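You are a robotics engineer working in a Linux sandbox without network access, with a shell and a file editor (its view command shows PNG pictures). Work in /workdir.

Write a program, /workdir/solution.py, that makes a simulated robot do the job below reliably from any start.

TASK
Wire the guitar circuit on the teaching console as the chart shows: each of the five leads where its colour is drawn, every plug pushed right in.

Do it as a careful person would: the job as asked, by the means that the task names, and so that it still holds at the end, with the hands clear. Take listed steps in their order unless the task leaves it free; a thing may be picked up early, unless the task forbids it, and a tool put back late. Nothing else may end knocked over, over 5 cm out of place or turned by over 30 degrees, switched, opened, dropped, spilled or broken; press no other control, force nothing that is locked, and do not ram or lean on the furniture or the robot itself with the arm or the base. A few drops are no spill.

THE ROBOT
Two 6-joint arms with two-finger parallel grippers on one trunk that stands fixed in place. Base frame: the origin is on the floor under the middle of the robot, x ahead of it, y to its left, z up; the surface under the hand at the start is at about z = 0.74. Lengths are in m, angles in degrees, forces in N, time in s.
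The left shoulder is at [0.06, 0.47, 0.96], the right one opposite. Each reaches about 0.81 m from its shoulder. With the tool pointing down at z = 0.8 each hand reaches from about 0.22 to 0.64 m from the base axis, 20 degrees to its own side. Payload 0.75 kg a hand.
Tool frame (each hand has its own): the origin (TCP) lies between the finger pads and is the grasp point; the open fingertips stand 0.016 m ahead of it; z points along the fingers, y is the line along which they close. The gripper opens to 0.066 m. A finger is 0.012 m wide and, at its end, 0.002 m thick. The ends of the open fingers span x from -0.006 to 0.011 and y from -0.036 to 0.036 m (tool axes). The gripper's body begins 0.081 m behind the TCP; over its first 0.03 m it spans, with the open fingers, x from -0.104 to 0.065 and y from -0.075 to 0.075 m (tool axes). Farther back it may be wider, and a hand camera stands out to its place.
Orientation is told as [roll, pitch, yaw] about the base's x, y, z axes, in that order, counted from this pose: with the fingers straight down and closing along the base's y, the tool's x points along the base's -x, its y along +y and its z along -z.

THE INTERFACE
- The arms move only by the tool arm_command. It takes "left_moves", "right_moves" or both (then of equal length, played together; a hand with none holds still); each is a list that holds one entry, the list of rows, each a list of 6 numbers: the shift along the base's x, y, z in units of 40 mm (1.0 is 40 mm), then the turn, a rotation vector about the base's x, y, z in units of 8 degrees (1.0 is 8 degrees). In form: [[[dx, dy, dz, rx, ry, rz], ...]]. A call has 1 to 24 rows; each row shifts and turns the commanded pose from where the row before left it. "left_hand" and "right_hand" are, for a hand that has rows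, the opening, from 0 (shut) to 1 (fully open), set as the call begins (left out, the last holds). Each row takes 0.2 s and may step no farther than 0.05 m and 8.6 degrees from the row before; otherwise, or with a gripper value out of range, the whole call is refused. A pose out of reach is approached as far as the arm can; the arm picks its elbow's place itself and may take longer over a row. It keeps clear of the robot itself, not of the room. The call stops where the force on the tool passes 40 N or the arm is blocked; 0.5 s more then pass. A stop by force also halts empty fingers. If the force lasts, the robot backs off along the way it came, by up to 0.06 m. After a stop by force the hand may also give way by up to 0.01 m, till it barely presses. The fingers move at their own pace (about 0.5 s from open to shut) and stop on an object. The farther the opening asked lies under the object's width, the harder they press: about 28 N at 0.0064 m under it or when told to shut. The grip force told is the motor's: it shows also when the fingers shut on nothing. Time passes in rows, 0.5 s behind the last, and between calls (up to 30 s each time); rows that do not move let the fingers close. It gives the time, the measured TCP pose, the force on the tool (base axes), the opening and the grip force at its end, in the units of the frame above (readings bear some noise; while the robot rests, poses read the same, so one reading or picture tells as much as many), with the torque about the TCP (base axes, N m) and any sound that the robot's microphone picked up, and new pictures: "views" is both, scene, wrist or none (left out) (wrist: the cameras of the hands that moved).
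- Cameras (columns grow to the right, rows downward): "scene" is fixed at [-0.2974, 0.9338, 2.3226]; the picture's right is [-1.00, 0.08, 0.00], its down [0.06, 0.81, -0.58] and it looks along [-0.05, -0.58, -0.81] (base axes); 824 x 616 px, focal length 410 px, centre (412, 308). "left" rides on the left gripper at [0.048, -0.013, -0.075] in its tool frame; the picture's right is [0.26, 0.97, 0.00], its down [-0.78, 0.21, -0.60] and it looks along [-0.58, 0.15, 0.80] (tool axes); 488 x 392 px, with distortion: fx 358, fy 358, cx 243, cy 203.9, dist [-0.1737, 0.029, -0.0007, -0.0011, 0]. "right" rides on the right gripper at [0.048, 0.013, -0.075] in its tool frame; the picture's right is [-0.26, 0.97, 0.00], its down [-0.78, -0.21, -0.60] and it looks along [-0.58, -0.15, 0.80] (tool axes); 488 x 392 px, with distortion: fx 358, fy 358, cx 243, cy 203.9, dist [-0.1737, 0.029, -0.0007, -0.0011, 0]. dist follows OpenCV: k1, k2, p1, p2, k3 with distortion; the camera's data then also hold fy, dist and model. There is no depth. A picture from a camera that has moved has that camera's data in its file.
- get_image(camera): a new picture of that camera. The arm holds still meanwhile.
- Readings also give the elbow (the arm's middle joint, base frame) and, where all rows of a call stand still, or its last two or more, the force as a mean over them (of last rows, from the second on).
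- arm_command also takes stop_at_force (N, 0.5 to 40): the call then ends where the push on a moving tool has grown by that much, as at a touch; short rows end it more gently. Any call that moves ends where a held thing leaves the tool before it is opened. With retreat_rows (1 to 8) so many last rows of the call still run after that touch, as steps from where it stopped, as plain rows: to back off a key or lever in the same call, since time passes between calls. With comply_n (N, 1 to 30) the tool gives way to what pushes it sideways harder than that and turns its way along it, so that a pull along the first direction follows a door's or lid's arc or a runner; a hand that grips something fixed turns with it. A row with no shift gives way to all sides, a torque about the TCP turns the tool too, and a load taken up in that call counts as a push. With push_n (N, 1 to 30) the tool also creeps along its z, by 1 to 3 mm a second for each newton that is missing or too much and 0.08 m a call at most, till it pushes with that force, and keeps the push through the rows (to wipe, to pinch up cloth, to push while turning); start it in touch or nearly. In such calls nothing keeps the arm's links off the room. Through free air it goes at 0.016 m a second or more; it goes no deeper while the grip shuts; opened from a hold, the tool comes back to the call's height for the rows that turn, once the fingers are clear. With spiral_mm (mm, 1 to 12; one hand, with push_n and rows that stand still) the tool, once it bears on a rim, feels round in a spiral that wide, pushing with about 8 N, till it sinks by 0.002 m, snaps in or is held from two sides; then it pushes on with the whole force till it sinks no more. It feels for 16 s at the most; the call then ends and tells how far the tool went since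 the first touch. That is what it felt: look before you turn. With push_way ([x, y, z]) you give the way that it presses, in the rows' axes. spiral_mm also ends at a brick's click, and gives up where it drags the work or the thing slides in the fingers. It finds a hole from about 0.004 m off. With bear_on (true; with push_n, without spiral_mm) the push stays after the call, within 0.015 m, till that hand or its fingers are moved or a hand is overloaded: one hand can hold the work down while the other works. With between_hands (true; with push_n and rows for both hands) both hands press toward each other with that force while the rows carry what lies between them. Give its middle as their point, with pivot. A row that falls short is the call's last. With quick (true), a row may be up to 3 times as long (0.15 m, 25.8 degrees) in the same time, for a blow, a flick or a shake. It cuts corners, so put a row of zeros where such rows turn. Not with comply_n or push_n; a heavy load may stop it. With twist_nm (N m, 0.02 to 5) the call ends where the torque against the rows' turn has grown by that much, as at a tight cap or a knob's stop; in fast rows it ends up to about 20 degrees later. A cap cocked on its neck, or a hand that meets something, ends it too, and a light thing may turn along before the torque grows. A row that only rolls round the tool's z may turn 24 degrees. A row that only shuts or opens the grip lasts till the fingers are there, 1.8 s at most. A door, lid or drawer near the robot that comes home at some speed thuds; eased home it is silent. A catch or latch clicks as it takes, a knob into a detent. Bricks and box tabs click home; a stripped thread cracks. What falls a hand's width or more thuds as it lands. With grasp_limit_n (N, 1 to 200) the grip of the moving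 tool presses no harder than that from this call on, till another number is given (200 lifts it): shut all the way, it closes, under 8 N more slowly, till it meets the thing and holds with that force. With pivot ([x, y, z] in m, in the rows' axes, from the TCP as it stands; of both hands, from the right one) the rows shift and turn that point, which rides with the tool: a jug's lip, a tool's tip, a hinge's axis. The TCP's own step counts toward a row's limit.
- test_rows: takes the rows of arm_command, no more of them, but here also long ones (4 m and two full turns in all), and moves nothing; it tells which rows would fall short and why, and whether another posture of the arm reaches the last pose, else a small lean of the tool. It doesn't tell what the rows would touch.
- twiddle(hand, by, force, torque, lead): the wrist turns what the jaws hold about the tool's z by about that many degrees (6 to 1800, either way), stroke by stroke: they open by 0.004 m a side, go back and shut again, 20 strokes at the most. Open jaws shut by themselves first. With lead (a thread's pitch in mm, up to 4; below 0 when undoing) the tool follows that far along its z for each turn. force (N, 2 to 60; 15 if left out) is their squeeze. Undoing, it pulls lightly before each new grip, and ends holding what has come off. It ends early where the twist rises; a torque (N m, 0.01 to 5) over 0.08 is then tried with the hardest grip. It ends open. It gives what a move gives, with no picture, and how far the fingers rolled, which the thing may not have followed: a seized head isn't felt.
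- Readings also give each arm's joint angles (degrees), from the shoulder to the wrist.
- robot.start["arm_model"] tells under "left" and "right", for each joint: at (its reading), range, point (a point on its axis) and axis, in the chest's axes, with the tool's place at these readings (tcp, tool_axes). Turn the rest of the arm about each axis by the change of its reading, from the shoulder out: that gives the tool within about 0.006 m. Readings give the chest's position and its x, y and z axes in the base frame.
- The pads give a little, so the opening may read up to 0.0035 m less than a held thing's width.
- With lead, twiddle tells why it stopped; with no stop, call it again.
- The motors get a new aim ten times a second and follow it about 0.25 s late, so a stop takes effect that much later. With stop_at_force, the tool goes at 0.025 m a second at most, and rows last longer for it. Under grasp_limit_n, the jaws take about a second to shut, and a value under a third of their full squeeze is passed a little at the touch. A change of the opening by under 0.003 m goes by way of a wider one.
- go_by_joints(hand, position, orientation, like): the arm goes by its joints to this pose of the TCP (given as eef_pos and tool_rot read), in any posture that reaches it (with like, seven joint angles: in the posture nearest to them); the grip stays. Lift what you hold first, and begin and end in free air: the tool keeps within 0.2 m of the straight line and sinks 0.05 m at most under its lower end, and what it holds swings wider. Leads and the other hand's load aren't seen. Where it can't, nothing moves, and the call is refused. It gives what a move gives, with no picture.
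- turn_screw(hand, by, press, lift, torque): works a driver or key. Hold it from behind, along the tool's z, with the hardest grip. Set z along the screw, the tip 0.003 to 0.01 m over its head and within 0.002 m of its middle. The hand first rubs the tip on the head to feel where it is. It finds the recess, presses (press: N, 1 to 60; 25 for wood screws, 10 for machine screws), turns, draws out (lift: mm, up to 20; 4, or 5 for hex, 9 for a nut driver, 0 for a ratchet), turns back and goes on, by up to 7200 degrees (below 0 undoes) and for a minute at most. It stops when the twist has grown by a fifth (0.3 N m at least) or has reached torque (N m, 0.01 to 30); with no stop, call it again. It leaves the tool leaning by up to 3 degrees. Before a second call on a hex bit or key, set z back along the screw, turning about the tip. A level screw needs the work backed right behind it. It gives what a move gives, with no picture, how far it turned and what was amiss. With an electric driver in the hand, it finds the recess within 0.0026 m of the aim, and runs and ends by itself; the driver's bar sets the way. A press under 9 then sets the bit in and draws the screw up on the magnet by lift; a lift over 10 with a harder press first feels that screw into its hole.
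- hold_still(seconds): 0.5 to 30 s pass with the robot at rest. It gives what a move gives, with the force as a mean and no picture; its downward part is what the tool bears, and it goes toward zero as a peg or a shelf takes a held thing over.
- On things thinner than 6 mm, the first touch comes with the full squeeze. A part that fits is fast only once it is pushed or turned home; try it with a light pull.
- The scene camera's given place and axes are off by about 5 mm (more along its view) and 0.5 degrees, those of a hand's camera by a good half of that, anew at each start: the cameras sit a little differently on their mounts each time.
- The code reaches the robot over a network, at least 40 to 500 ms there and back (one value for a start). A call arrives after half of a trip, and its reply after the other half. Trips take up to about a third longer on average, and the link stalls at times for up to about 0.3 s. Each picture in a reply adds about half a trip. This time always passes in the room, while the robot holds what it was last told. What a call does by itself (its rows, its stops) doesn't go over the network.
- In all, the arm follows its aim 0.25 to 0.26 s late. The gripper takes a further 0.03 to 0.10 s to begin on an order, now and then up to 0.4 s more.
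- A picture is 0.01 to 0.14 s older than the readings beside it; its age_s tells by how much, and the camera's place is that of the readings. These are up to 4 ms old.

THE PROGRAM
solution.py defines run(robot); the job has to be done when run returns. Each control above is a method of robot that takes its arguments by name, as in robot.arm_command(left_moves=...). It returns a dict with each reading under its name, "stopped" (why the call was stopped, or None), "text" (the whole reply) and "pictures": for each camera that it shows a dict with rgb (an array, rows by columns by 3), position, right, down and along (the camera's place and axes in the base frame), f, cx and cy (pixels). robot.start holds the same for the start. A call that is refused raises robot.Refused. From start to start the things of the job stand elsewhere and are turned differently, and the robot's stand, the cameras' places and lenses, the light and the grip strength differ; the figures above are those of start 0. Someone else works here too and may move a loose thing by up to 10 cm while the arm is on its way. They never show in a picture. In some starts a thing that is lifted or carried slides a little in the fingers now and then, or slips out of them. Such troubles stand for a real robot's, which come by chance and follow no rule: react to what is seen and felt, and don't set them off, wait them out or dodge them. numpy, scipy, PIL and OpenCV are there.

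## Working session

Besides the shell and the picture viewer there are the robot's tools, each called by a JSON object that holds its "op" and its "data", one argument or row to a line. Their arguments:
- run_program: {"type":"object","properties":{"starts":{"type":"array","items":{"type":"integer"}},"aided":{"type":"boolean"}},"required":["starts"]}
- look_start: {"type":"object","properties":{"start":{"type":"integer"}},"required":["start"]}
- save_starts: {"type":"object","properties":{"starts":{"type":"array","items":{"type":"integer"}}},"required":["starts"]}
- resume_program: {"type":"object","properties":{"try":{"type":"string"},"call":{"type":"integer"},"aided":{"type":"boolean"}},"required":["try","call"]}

Start 0 reads:
time: 0.0
left_eef_pos: [0.3025, 0.1836, 1.0724]
left_tool_rot: [0.5, 0.5, -0.1]
left_force: [0.1, 0.4, -1.4]
left_moment: [-0.04, -0.01, -0.02]
left_width: 0.0659
left_grasp_force: 0.0
left_joint angles: [49.7, 3.5, 0.0, 83.3, 0.1, 93.8, 49.6]
left_elbow: [0.1107, 0.4115, 1.258]
right_eef_pos: [0.2832, -0.061, 1.0443]
right_tool_rot: [-0.7, 0.4, 0.0]
right_force: [-0.6, 0.3, 0.2]
right_moment: [-0.03, 0.02, -0.04]
right_width: 0.0659
right_grasp_force: 0.0
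right_joint angles: [61.4, 22.6, 0.0, 61.7, 0.0, 96.5, 61.3]
right_elbow: [0.1412, -0.3223, 1.2128]
chest position: [0.0001, -0.0, 0.9599]
chest axes: [[1.0, 0.0, 0.0], [0.0, 1.0, 0.0], [0.0, 0.0, 1.0]]
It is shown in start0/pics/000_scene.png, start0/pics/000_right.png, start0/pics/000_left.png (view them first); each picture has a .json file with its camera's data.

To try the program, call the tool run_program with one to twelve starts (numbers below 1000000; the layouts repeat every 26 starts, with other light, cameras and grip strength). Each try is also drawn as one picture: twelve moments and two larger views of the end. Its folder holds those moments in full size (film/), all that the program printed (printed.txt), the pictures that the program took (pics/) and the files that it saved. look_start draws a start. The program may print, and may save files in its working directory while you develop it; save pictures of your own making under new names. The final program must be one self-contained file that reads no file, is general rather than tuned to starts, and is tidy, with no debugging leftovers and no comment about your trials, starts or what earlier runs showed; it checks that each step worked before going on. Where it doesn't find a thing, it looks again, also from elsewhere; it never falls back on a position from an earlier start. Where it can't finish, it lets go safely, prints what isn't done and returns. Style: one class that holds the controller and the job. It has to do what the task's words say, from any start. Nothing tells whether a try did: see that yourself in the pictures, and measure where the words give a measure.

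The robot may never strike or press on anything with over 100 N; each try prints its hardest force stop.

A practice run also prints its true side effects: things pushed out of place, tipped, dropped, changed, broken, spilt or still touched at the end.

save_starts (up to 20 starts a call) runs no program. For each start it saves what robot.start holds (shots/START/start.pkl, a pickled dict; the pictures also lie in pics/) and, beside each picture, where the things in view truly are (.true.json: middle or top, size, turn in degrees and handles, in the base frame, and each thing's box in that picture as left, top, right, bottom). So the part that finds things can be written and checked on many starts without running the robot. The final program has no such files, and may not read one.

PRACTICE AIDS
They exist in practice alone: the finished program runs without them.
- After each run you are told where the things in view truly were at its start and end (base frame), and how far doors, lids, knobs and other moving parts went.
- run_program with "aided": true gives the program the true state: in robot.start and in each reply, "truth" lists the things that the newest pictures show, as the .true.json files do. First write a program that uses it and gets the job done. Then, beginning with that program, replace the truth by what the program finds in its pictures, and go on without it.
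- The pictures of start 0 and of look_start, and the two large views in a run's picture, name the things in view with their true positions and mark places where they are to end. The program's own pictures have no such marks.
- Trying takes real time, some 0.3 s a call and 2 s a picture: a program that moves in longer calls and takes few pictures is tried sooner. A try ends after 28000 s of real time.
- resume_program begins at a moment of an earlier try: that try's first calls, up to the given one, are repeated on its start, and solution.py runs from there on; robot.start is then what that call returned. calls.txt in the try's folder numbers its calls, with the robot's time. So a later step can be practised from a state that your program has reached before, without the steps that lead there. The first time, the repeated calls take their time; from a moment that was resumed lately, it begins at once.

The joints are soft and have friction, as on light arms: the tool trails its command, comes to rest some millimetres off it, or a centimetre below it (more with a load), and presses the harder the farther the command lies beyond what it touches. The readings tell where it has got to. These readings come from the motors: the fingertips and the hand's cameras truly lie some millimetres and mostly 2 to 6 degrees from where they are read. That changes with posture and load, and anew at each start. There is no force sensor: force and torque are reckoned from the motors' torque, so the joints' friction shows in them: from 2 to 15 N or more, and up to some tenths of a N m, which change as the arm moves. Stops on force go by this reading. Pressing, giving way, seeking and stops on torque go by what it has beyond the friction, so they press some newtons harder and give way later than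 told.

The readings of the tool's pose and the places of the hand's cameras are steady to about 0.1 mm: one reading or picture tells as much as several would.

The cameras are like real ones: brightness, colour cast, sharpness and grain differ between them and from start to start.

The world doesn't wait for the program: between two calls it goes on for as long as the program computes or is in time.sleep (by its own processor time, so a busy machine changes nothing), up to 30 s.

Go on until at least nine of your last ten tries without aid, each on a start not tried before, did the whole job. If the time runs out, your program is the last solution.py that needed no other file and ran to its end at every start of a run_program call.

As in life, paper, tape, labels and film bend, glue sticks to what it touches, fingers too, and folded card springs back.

```bash
cd /workdir; ls -laR . | head -50; cat start0/pics/*.json; nproc; free -g; python3 -c "import cv2, scipy, numpy; print(cv2.__version__, scipy.__version__, numpy.__version__)"; python3 --version
```

```text
.:
total 16
drwxr-xr-x  4 agent agent 4096 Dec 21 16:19 .
drwxr-xr-x 22 root  root  4096 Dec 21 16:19 ..
drwxr-xr-x  2 agent agent 4096 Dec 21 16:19 pics
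drwxr-xr-x  3 agent agent 4096 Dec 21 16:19 start0

./pics:
total 8
drwxr-xr-x 2 agent agent 4096 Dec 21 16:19 .
drwxr-xr-x 4 agent agent 4096 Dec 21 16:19 ..

./start0:
total 12
drwxr-xr-x 3 agent agent 4096 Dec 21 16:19 .
drwxr-xr-x 4 agent agent 4096 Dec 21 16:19 ..
drwxr-xr-x 2 agent agent 4096 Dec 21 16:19 pics

./start0/pics:
total 1160
drwxr-xr-x 2 agent agent   4096 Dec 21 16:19 .
drwxr-xr-x 3 agent agent   4096 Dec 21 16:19 ..
-rw-r--r-- 1 agent agent    277 Jan  1  1970 000_left.json
-rw-r--r-- 1 agent agent 253073 Jan  1  1970 000_left.png
-rw-r--r-- 1 agent agent    278 Jan  1  1970 000_right.json
-rw-r--r-- 1 agent agent 263762 Jan  1  1970 000_right.png
-rw-r--r-- 1 agent agent    199 Jan  1  1970 000_scene.json
-rw-r--r-- 1 agent agent 647117 Jan  1  1970 000_scene.png
{"position": [0.2546, 0.1696, 1.1477], "right": [-0.2561, 0.9666, 0.0075], "down": [0.7792, 0.2019, 0.5935], "along": [0.5722, 0.1577, -0.8049], "f": 358.0, "cx": 243.0, "cy": 203.9, "fy": 358.0, "dist": [-0.1737, 0.029, -0.0007, -0.0011, 0], "model": "radial", "age_s": 0.112}{"position": [0.2349, -0.0462, 1.1193], "right": [0.2542, 0.967, -0.0142], "down": [0.7784, -0.1958, 0.5964], "along": [0.574, -0.1627, -0.8025], "f": 358.0, "cx": 243.0, "cy": 203.9, "fy": 358.0, "dist": [-0.1737, 0.029, -0.0007, -0.0011, 0], "model": "radial", "age_s": 0.104}{"position": [-0.2974, 0.9338, 2.3226], "right": [-0.9968, 0.0793, 0.0], "down": [0.0645, 0.8101, -0.5827], "along": [-0.0462, -0.5808, -0.8127], "f": 410.1, "cx": 412.0, "cy": 308.0, "age_s": 0.109}2
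               total        used        free      shared  buff/cache   available
Mem:               3           0           3           0           0           3
Swap:              0           0           0
4.12.0 1.16.1 2.3.5
Python 3.13.15
```

View /workdir/start0/pics/000_scene.png

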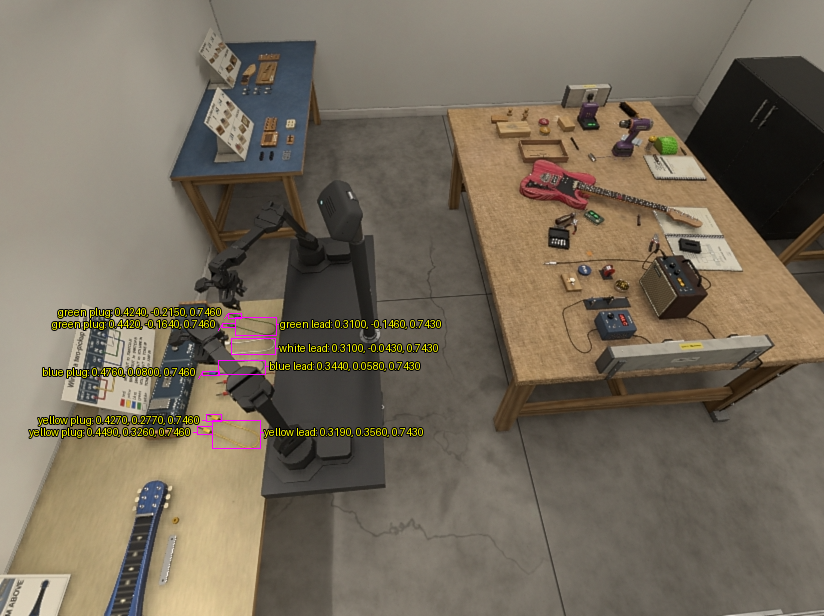

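View /workdir/start0/pics/000_right.png

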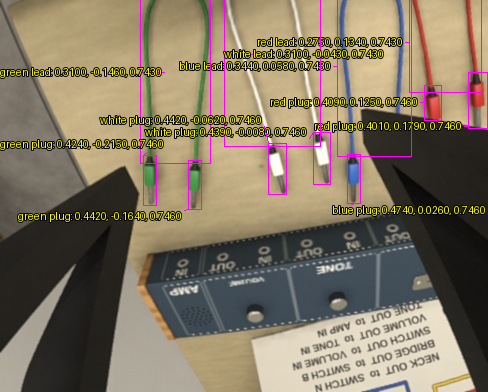

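View /workdir/start0/pics/000_left.png

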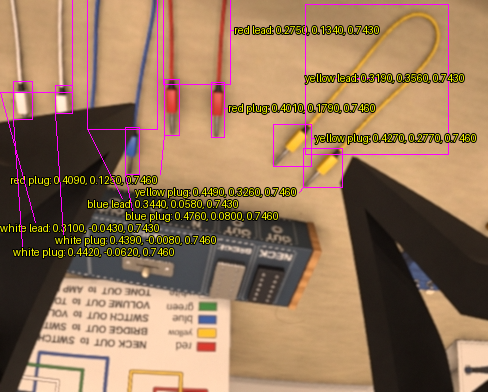

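{"op": "save_starts", "data": {
  "starts": [0,1,2,3,4,5,6,7,8,9,10,11,12]
}}

```text
shots/0: start.pkl, pics/000_scene.true.json, pics/000_right.true.json, pics/000_left.true.json
shots/1: start.pkl, pics/000_scene.true.json, pics/000_right.true.json, pics/000_left.true.json
shots/2: start.pkl, pics/000_scene.true.json, pics/000_right.true.json, pics/000_left.true.json
shots/3: start.pkl, pics/000_scene.true.json, pics/000_right.true.json, pics/000_left.true.json
shots/4: start.pkl, pics/000_scene.true.json, pics/000_right.true.json, pics/000_left.true.json
shots/5: start.pkl, pics/000_scene.true.json, pics/000_right.true.json, pics/000_left.true.json
shots/6: start.pkl, pics/000_scene.true.json, pics/000_right.true.json, pics/000_left.true.json
shots/7: start.pkl, pics/000_scene.true.json, pics/000_right.true.json, pics/000_left.true.json
shots/8: start.pkl, pics/000_scene.true.json, pics/000_right.true.json, pics/000_left.true.json
shots/9: start.pkl, pics/000_scene.true.json, pics/000_right.true.json, pics/000_left.true.json
shots/10: start.pkl, pics/000_scene.true.json, pics/000_right.true.json, pics/000_left.true.json
shots/11: start.pkl, pics/000_scene.true.json, pics/000_right.true.json, pics/000_left.true.json
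shots/12: start.pkl, pics/000_scene.true.json, pics/000_right.true.json, pics/000_left.true.json
```

{"op": "look_start", "data": {
  "start": 1
}}

```text
time: 0.0
left_eef_pos: [0.2874, -0.0344, 0.9843]
left_tool_rot: [0.8, 0.3, -0.1]
left_force: [-0.4, 0.0, -0.1]
left_moment: [0.01, 0.02, 0.01]
left_width: 0.0658
left_grasp_force: 0.1
left_joint angles: [65.7, 48.7, 0.0, 27.6, 0.0, 104.6, 65.6]
left_elbow: [0.1682, 0.2279, 1.1111]
right_eef_pos: [0.2904, -0.3697, 1.0114]
right_tool_rot: [-0.1, 0.3, 0.1]
right_force: [0.5, 0.1, 0.1]
right_moment: [-0.01, 0.01, 0.03]
right_width: 0.0662
right_grasp_force: 0.0
right_joint angles: [23.5, -19.3, 0.0, 119.2, 0.0, 80.4, 23.4]
right_elbow: [0.0201, -0.4883, 1.2606]
chest position: [-0.0001, -0.0001, 0.9598]
chest axes: [[1.0, 0.0, 0.0], [0.0, 1.0, 0.0], [0.0, 0.0, 1.0]]
pictures: runs/002_start1/pics/000_scene.png, runs/002_start1/pics/000_right.png, runs/002_start1/pics/000_left.png
```

```bash
cd /workdir; ls -R shots/0; python3 -c "
import pickle,json
d=pickle.load(open('shots/0/start.pkl','rb'))
for k,v in d.items():
    if k=='pictures':
        for c,p in v.items(): print(c,{a:(b if a!='rgb' else b.shape) for a,b in p.items()})
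    else: print(k,repr(v))
"; cat shots/0/pics/000_scene.true.json; echo; cat shots/0/pics/000_right.true.json
```

```text
shots/0:
pics
start.pkl

shots/0/pics:
000_left.json
000_left.png
000_left.true.json
000_right.json
000_right.png
000_right.true.json
000_scene.json
000_scene.png
000_scene.true.json
stopped None
text 'time: 0.0\nleft_eef_pos: [0.3025, 0.1836, 1.0724]\nleft_tool_rot: [0.5, 0.5, -0.1]\nleft_force: [0.1, 0.4, -1.4]\nleft_moment: [-0.04, -0.01, -0.02]\nleft_width: 0.0659\nleft_grasp_force: 0.0\nleft_joint angles: [49.7, 3.5, 0.0, 83.3, 0.1, 93.8, 49.6]\nleft_elbow: [0.1107, 0.4115, 1.258]\nright_eef_pos: [0.2832, -0.061, 1.0443]\nright_tool_rot: [-0.7, 0.4, 0.0]\nright_force: [-0.6, 0.3, 0.2]\nright_moment: [-0.03, 0.02, -0.04]\nright_width: 0.0659\nright_grasp_force: 0.0\nright_joint angles: [61.4, 22.6, 0.0, 61.7, 0.0, 96.5, 61.3]\nright_elbow: [0.1412, -0.3223, 1.2128]\nchest position: [0.0001, -0.0, 0.9599]\nchest axes: [[1.0, 0.0, 0.0], [0.0, 1.0, 0.0], [0.0, 0.0, 1.0]]'
time 0.0
left_eef_pos [0.3025, 0.1836, 1.0724]
left_tool_rot [0.5, 0.5, -0.1]
left_force [0.1, 0.4, -1.4]
left_moment [-0.04, -0.01, -0.02]
left_width 0.0659
left_grasp_force 0.0
left_joint angles [49.7, 3.5, 0.0, 83.3, 0.1, 93.8, 49.6]
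left_elbow [0.1107, 0.4115, 1.258]
right_eef_pos [0.2832, -0.061, 1.0443]
right_tool_rot [-0.7, 0.4, 0.0]
right_force [-0.6, 0.3, 0.2]
right_moment [-0.03, 0.02, -0.04]
right_width 0.0659
right_grasp_force 0.0
right_joint angles [61.4, 22.6, 0.0, 61.7, 0.0, 96.5, 61.3]
right_elbow [0.1412, -0.3223, 1.2128]
chest position [0.0001, -0.0, 0.9599]
chest axes [[1.0, 0.0, 0.0], [0.0, 1.0, 0.0], [0.0, 0.0, 1.0]]
scene {'position': array([-0.2974,  0.9338,  2.3226]), 'right': array([-0.9968,  0.0793,  0.    ]), 'down': array([ 0.0645,  0.8101, -0.5827]), 'along': array([-0.0462, -0.5808, -0.8127]), 'f': 410.1, 'cx': 412.0, 'cy': 308.0, 'age_s': 0.109, 'rgb': (616, 824, 3)}
right {'position': array([ 0.2349, -0.0462,  1.1193]), 'right': array([ 0.2542,  0.967 , -0.0142]), 'down': array([ 0.7784, -0.1958,  0.5964]), 'along': array([ 0.574 , -0.1627, -0.8025]), 'f': 358.0, 'cx': 243.0, 'cy': 203.9, 'fy': 358.0, 'dist': array([-0.1737,  0.029 , -0.0007, -0.0011,  0.    ]), 'model': 'radial', 'age_s': 0.104, 'rgb': (392, 488, 3)}
left {'position': array([0.2546, 0.1696, 1.1477]), 'right': array([-0.2561,  0.9666,  0.0075]), 'down': array([0.7792, 0.2019, 0.5935]), 'along': array([ 0.5722,  0.1577, -0.8049]), 'f': 358.0, 'cx': 243.0, 'cy': 203.9, 'fy': 358.0, 'dist': array([-0.1737,  0.029 , -0.0007, -0.0011,  0.    ]), 'model': 'radial', 'age_s': 0.112, 'rgb': (392, 488, 3)}
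arm_model {'left': {'at': [49.7, 3.55, 0.01, 83.31, 0.09, 93.84, 49.6], 'range': [[-175.0, 175.0], [-104.0, 70.0], [0.0, 0.0], [2.0, 178.0], [-175.0, 175.0], [-105.0, 126.0], [-175.0, 175.0]], 'point': [[0.06, 0.47, -0.048], [0.06, 0.47, 0.0], [0.06, 0.47, 0.0], [0.1104, 0.4105, 0.2957], [0.2396, 0.2582, 0.3067], [0.3042, 0.1821, 0.3122], [0.3033, 0.1829, 0.2074]], 'axis': [[0.0, 0.0, -1.0], [0.7626, 0.6469, 0.0], [0.0, 0.0, 0.0], [0.7626, 0.6469, 0.0], [-0.6459, 0.7615, -0.0548], [0.7627, 0.6468, -0.0016], [0.009, -0.0082, 0.9999]], 'slides': [False, False, False, False, False, False, False], 'tcp': [0.3025, 0.1837, 0.1124], 'tool_axes': [[-1.0, 0.001, 0.0082], [0.001, 1.0, 0.0082], [-0.0082, 0.0082, -0.9999]]}, 'right': {'at': [61.38, 22.6, 0.0, 61.66, 0.03, 96.53, 61.29], 'range': [[-175.0, 175.0], [-104.0, 70.0], [0.0, 0.0], [2.0, 178.0], [-175.0, 175.0], [-105.0, 126.0], [-175.0, 175.0]], 'point': [[0.06, -0.47, -0.0481], [0.06, -0.47, 0.0], [0.06, -0.47, 0.0], [0.1416, -0.3205, 0.2541], [0.2369, -0.1458, 0.2741], [0.2845, -0.0585, 0.2841], [0.2838, -0.0597, 0.1793]], 'axis': [[0.0, 0.0, 1.0], [-0.8778, 0.479, 0.0], [0.0, 0.0, 0.0], [-0.8778, 0.479, 0.0], [0.4766, 0.8734, 0.1], [-0.8779, 0.4789, 0.0005], [-0.007, -0.0118, -0.9999]], 'slides': [False, False, False, False, False, False, False], 'tcp': [0.2832, -0.0609, 0.0843], 'tool_axes': [[-1.0, -0.0008, 0.0062], [-0.0008, 0.9999, -0.0118], [-0.0062, -0.0118, -0.9999]]}}
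{"time_s": 0.0, "things": [{"name": "red lead", "centre": [0.275, 0.134, 0.743], "corners": [[0.195, 0.144, 0.742], [0.201, 0.103, 0.742], [0.377, 0.121, 0.746], [0.37, 0.174, 0.746]], "top_z": 0.746}, {"name": "red plug", "centre": [0.401, 0.179, 0.746], "size": [0.013, 0.013, 0.068], "yaw": -82.0, "tilt": 90, "foot_top_z": [0.74, 0.753]}, {"name": "red plug", "centre": [0.409, 0.125, 0.746], "size": [0.013, 0.013, 0.068], "yaw": -82.0, "tilt": 90, "foot_top_z": [0.74, 0.753]}, {"name": "yellow lead", "centre": [0.319, 0.356, 0.743], "corners": [[0.24, 0.37, 0.742], [0.398, 0.29, 0.746], [0.42, 0.339, 0.746], [0.257, 0.408, 0.742]], "top_z": 0.746, "box": [212, 420, 260, 448]}, {"name": "yellow plug", "centre": [0.449, 0.326, 0.746], "size": [0.013, 0.013, 0.068], "yaw": -115.0, "tilt": 90, "foot_top_z": [0.74, 0.753], "box": [197, 426, 212, 434]}, {"name": "yellow plug", "centre": [0.427, 0.277, 0.746], "size": [0.013, 0.013, 0.068], "yaw": -115.0, "tilt": 90, "foot_top_z": [0.74, 0.753], "box": [206, 414, 221, 421]}, {"name": "blue lead", "centre": [0.344, 0.058, 0.743], "corners": [[0.265, 0.041, 0.742], [0.442, 0.027, 0.746], [0.444, 0.081, 0.746], [0.267, 0.082, 0.742]], "top_z": 0.746, "box": [218, 360, 265, 374]}, {"name": "blue plug", "centre": [0.476, 0.08, 0.746], "size": [0.013, 0.013, 0.068], "yaw": -92.0, "tilt": 90, "foot_top_z": [0.74, 0.753], "box": [202, 371, 219, 375]}, {"name": "blue plug", "centre": [0.474, 0.026, 0.746], "size": [0.013, 0.013, 0.068], "yaw": -92.0, "tilt": 90, "foot_top_z": [0.74, 0.753]}, {"name": "green lead", "centre": [0.31, -0.146, 0.743], "corners": [[0.229, -0.14, 0.742], [0.394, -0.205, 0.746], [0.412, -0.154, 0.746], [0.238, -0.103, 0.742]], "top_z": 0.746, "box": [235, 317, 276, 335]}, {"name": "green plug", "centre": [0.442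, -0.164, 0.746], "size": [0.013, 0.013, 0.068], "yaw": -109.0, "tilt": 90, "foot_top_z": [0.74, 0.753], "box": [222, 323, 235, 327]}, {"name": "green plug", "centre": [0.424, -0.215, 0.746], "size": [0.013, 0.013, 0.068], "yaw": -109.0, "tilt": 90, "foot_top_z": [0.74, 0.753], "box": [228, 313, 241, 318]}, {"name": "white lead", "centre": [0.31, -0.043, 0.743], "corners": [[0.231, -0.027, 0.742], [0.233, -0.068, 0.742], [0.41, -0.064, 0.746], [0.407, -0.01, 0.746]], "top_z": 0.746, "box": [231, 338, 275, 354]}, {"name": "white plug", "centre": [0.439, -0.008, 0.746], "size": [0.013, 0.013, 0.068], "yaw": -86.0, "tilt": 90, "foot_top_z": [0.74, 0.753]}, {"name": "white plug", "centre": [0.442, -0.062, 0.746], "size": [0.013, 0.013, 0.068], "yaw": -86.0, "tilt": 90, "foot_top_z": [0.74, 0.753]}]}
{"time_s": 0.0, "things": [{"name": "red lead", "centre": [0.275, 0.134, 0.743], "corners": [[0.195, 0.144, 0.742], [0.201, 0.103, 0.742], [0.377, 0.121, 0.746], [0.37, 0.174, 0.746]], "top_z": 0.746, "box": [409, -13, 481, 92]}, {"name": "red plug", "centre": [0.401, 0.179, 0.746], "size": [0.013, 0.013, 0.068], "yaw": -82.0, "tilt": 90, "foot_top_z": [0.74, 0.753], "box": [468, 72, 487, 128]}, {"name": "red plug", "centre": [0.409, 0.125, 0.746], "size": [0.013, 0.013, 0.068], "yaw": -82.0, "tilt": 90, "foot_top_z": [0.74, 0.753], "box": [424, 85, 441, 120]}, {"name": "yellow lead", "centre": [0.319, 0.356, 0.743], "corners": [[0.24, 0.37, 0.742], [0.398, 0.29, 0.746], [0.42, 0.339, 0.746], [0.257, 0.408, 0.742]], "top_z": 0.746}, {"name": "yellow plug", "centre": [0.449, 0.326, 0.746], "size": [0.013, 0.013, 0.068], "yaw": -115.0, "tilt": 90, "foot_top_z": [0.74, 0.753]}, {"name": "yellow plug", "centre": [0.427, 0.277, 0.746], "size": [0.013, 0.013, 0.068], "yaw": -115.0, "tilt":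 90, "foot_top_z": [0.74, 0.753]}, {"name": "blue lead", "centre": [0.344, 0.058, 0.743], "corners": [[0.265, 0.041, 0.742], [0.442, 0.027, 0.746], [0.444, 0.081, 0.746], [0.267, 0.082, 0.742]], "top_z": 0.746, "box": [337, -19, 411, 156]}, {"name": "blue plug", "centre": [0.476, 0.08, 0.746], "size": [0.013, 0.013, 0.068], "yaw": -92.0, "tilt": 90, "foot_top_z": [0.74, 0.753]}, {"name": "blue plug", "centre": [0.474, 0.026, 0.746], "size": [0.013, 0.013, 0.068], "yaw": -92.0, "tilt": 90, "foot_top_z": [0.74, 0.753], "box": [347, 154, 360, 203]}, {"name": "green lead", "centre": [0.31, -0.146, 0.743], "corners": [[0.229, -0.14, 0.742], [0.394, -0.205, 0.746], [0.412, -0.154, 0.746], [0.238, -0.103, 0.742]], "top_z": 0.746, "box": [140, -18, 210, 163]}, {"name": "green plug", "centre": [0.442, -0.164, 0.746], "size": [0.013, 0.013, 0.068], "yaw": -109.0, "tilt": 90, "foot_top_z": [0.74, 0.753], "box": [188, 160, 201, 209]}, {"name": "green plug", "centre": [0.424, -0.215, 0.746], "size": [0.013, 0.013, 0.068], "yaw": -109.0, "tilt": 90, "foot_top_z": [0.74, 0.753], "box": [143, 155, 156, 205]}, {"name": "white lead", "centre": [0.31, -0.043, 0.743], "corners": [[0.231, -0.027, 0.742], [0.233, -0.068, 0.742], [0.41, -0.064, 0.746], [0.407, -0.01, 0.746]], "top_z": 0.746, "box": [224, -22, 320, 146]}, {"name": "white plug", "centre": [0.439, -0.008, 0.746], "size": [0.013, 0.013, 0.068], "yaw": -86.0, "tilt": 90, "foot_top_z": [0.74, 0.753], "box": [313, 132, 330, 184]}, {"name": "white plug", "centre": [0.442, -0.062, 0.746], "size": [0.013, 0.013, 0.068], "yaw": -86.0, "tilt": 90, "foot_top_z": [0.74, 0.753], "box": [268, 143, 286, 194]}]}
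```

{"op": "save_starts", "data": {
  "starts": [13,14,15,16,17,18,19,20,21,22,23,24,25]
}}

```text
shots/13: start.pkl, pics/000_scene.true.json, pics/000_right.true.json, pics/000_left.true.json
shots/14: start.pkl, pics/000_scene.true.json, pics/000_right.true.json, pics/000_left.true.json
shots/15: start.pkl, pics/000_scene.true.json, pics/000_right.true.json, pics/000_left.true.json
shots/16: start.pkl, pics/000_scene.true.json, pics/000_right.true.json, pics/000_left.true.json
shots/17: start.pkl, pics/000_scene.true.json, pics/000_right.true.json, pics/000_left.true.json
shots/18: start.pkl, pics/000_scene.true.json, pics/000_right.true.json, pics/000_left.true.json
shots/19: start.pkl, pics/000_scene.true.json, pics/000_right.true.json, pics/000_left.true.json
shots/20: start.pkl, pics/000_scene.true.json, pics/000_right.true.json, pics/000_left.true.json
shots/21: start.pkl, pics/000_scene.true.json, pics/000_right.true.json, pics/000_left.true.json
shots/22: start.pkl, pics/000_scene.true.json, pics/000_right.true.json, pics/000_left.true.json
shots/23: start.pkl, pics/000_scene.true.json, pics/000_right.true.json, pics/000_left.true.json
shots/24: start.pkl, pics/000_scene.true.json, pics/000_right.true.json, pics/000_left.true.json
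shots/25: start.pkl, pics/000_scene.true.json, pics/000_right.true.json, pics/000_left.true.json
```

View /workdir/runs/002_start1/pics/000_scene.png

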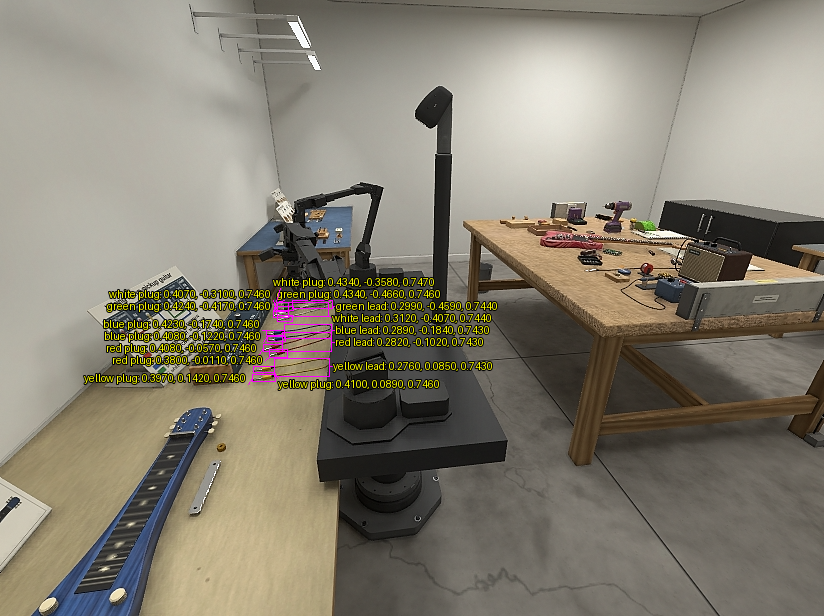

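```bash
cd /workdir; mkdir -p dev; cat > dev/mont.py <<'E'
import pickle,cv2,numpy as np
def load(s): return pickle.load(open(f'shots/{s}/start.pkl','rb'))
for g in range(0,26,6):
    rows=[]
    for s in range(g,min(g+6,26)):
        d=load(s)
        ims=[cv2.rotate(d['pictures'][c]['rgb'],cv2.ROTATE_180) for c in('left','right')]
        im=np.hstack(ims).copy(); cv2.putText(im,str(s),(5,25),0,1,(255,255,0),2)
        rows.append(im)
    while len(rows)<6: rows.append(np.zeros_like(rows[0]))
    M=np.vstack([np.hstack(rows[i:i+2]) for i in range(0,6,2)])
    cv2.imwrite(f'dev/m{g}.png',M[...,::-1])
rows=[]
for s in range(26):
    d=load(s); print(s,d['left_eef_pos'],d['right_eef_pos'],d['pictures']['scene']['position'],d['pictures']['scene']['f'],d['pictures']['left']['f'],d['pictures']['right']['f'],d['pictures']['right']['rgb'].shape,d['pictures']['right']['cx'],d['pictures']['right']['cy'])
    rows.append(cv2.resize(d['pictures']['scene']['rgb'],(412,308),interpolation=cv2.INTER_AREA))
rows+= [np.zeros_like(rows[0])]*4
cv2.imwrite('dev/scenes.png',np.vstack([np.hstack(rows[i:i+5]) for i in range(0,30,5)])[...,::-1])
E
python3 dev/mont.py
```

```text
0 [0.3025, 0.1836, 1.0724] [0.2832, -0.061, 1.0443] [-0.2974  0.9338  2.3226] 410.1 358.0 358.0 (392, 488, 3) 243.0 203.9
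1 [0.2874, -0.0344, 0.9843] [0.2904, -0.3697, 1.0114] [0.0547 1.1921 1.4432] 372.5 358.0 358.0 (392, 488, 3) 243.0 203.9
2 [0.3432, 0.0881, 0.9855] [0.3151, -0.1619, 1.0836] [0.0676 1.3382 1.2238] 365.1 358.0 358.0 (392, 488, 3) 243.0 203.9
3 [0.2861, 0.0471, 1.0638] [0.3529, -0.2252, 1.0335] [-0.212   0.9129  2.293 ] 412.9 358.0 358.0 (392, 488, 3) 243.0 203.9
4 [0.384, 0.1659, 0.9866] [0.3783, -0.1786, 0.9872] [-0.3064  1.3848  1.5043] 359.0 358.0 358.0 (392, 488, 3) 243.0 203.9
5 [0.3537, 0.0114, 1.0051] [0.3641, -0.4516, 1.0353] [0.1015 1.0006 1.7057] 384.9 358.0 358.0 (392, 488, 3) 243.0 203.9
6 [0.3218, 0.1483, 1.0215] [0.2829, -0.0646, 1.0644] [-0.4571  1.4246  1.7036] 364.7 358.0 358.0 (392, 488, 3) 243.0 203.9
7 [0.3402, 0.0985, 0.9853] [0.3013, -0.187, 1.106] [-0.1279 -0.0251  1.5049] 342.4 358.0 358.0 (392, 488, 3) 243.0 203.9
8 [0.2887, -0.0226, 0.9835] [0.3401, -0.3144, 1.0845] [-0.5984 -3.2572  1.6908] 621.8 358.0 358.0 (392, 488, 3) 243.0 203.9
9 [0.2888, -0.0124, 0.9833] [0.3698, -0.3956, 1.0565] [-0.2479  1.2119  1.5346] 366.9 358.0 358.0 (392, 488, 3) 243.0 203.9
10 [0.3391, 0.1011, 0.9858] [0.3426, -0.2411, 1.0865] [-0.5266 -2.6483  1.8852] 493.7 358.0 358.0 (392, 488, 3) 243.0 203.9
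11 [0.3454, 0.0789, 0.9857] [0.3975, -0.245, 1.0456] [-0.8575 -3.1117  1.7087] 615.7 358.0 358.0 (392, 488, 3) 243.0 203.9
12 [0.3468, 0.0716, 1.013] [0.342, -0.2408, 1.0689] [-0.5235  0.9658  2.3018] 399.5 358.0 358.0 (392, 488, 3) 243.0 203.9
13 [0.3419, 0.094, 1.0457] [0.3425, -0.2406, 1.093] [-0.2197  0.8181  2.3436] 411.4 358.0 358.0 (392, 488, 3) 243.0 203.9
14 [0.2786, 0.0811, 1.0579] [0.363, -0.2076, 1.0105] [0.2504 1.0666 1.7334] 396.7 358.0 358.0 (392, 488, 3) 243.0 203.9
15 [0.3537, 0.0078, 0.9844] [0.415, -0.3927, 1.0945] [-0.8493 -3.1894  1.8126] 620.8 358.0 358.0 (392, 488, 3) 243.0 203.9
16 [0.3776, 0.18, 0.9867] [0.3083, -0.1744, 1.0946] [-2.2863 -2.2785  2.2702] 846.2 358.0 358.0 (392, 488, 3) 243.0 203.9
17 [0.3386, 0.1034, 1.012] [0.2653, -0.1166, 1.0665] [-0.026   1.2732  1.7096] 370.2 358.0 358.0 (392, 488, 3) 243.0 203.9
18 [0.2898, 0.011, 1.0556] [0.395, -0.2724, 1.0265] [0.2946 1.1723 1.2572] 386.1 358.0 358.0 (392, 488, 3) 243.0 203.9
19 [0.2928, 0.2002, 1.1041] [0.344, -0.0855, 1.0138] [-0.3821  1.3948  1.5483] 366.5 358.0 358.0 (392, 488, 3) 243.0 203.9
20 [0.2977, 0.1927, 1.104] [0.3456, -0.0748, 0.9848] [-0.0727  1.0375  2.1677] 405.8 358.0 358.0 (392, 488, 3) 243.0 203.9
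21 [0.3458, 0.0778, 1.0328] [0.3726, -0.2388, 1.0415] [-0.659   1.335   2.2771] 489.2 358.0 358.0 (392, 488, 3) 243.0 203.9
22 [0.2872, 0.0406, 1.0393] [0.4251, -0.3044, 1.0222] [-0.124   1.2132  1.6458] 368.1 358.0 358.0 (392, 488, 3) 243.0 203.9
23 [0.3053, 0.1806, 1.1116] [0.3461, -0.0743, 1.0102] [-0.2536 -2.7126  1.307 ] 517.4 358.0 358.0 (392, 488, 3) 243.0 203.9
24 [0.341, 0.096, 0.9857] [0.2948, -0.197, 1.0964] [-0.5497  1.3081  1.7324] 366.1 358.0 358.0 (392, 488, 3) 243.0 203.9
25 [0.3366, 0.1111, 1.0351] [0.3259, -0.1383, 1.0213] [-0.0617  1.3966  1.2432] 363.2 358.0 358.0 (392, 488, 3) 243.0 203.9
```

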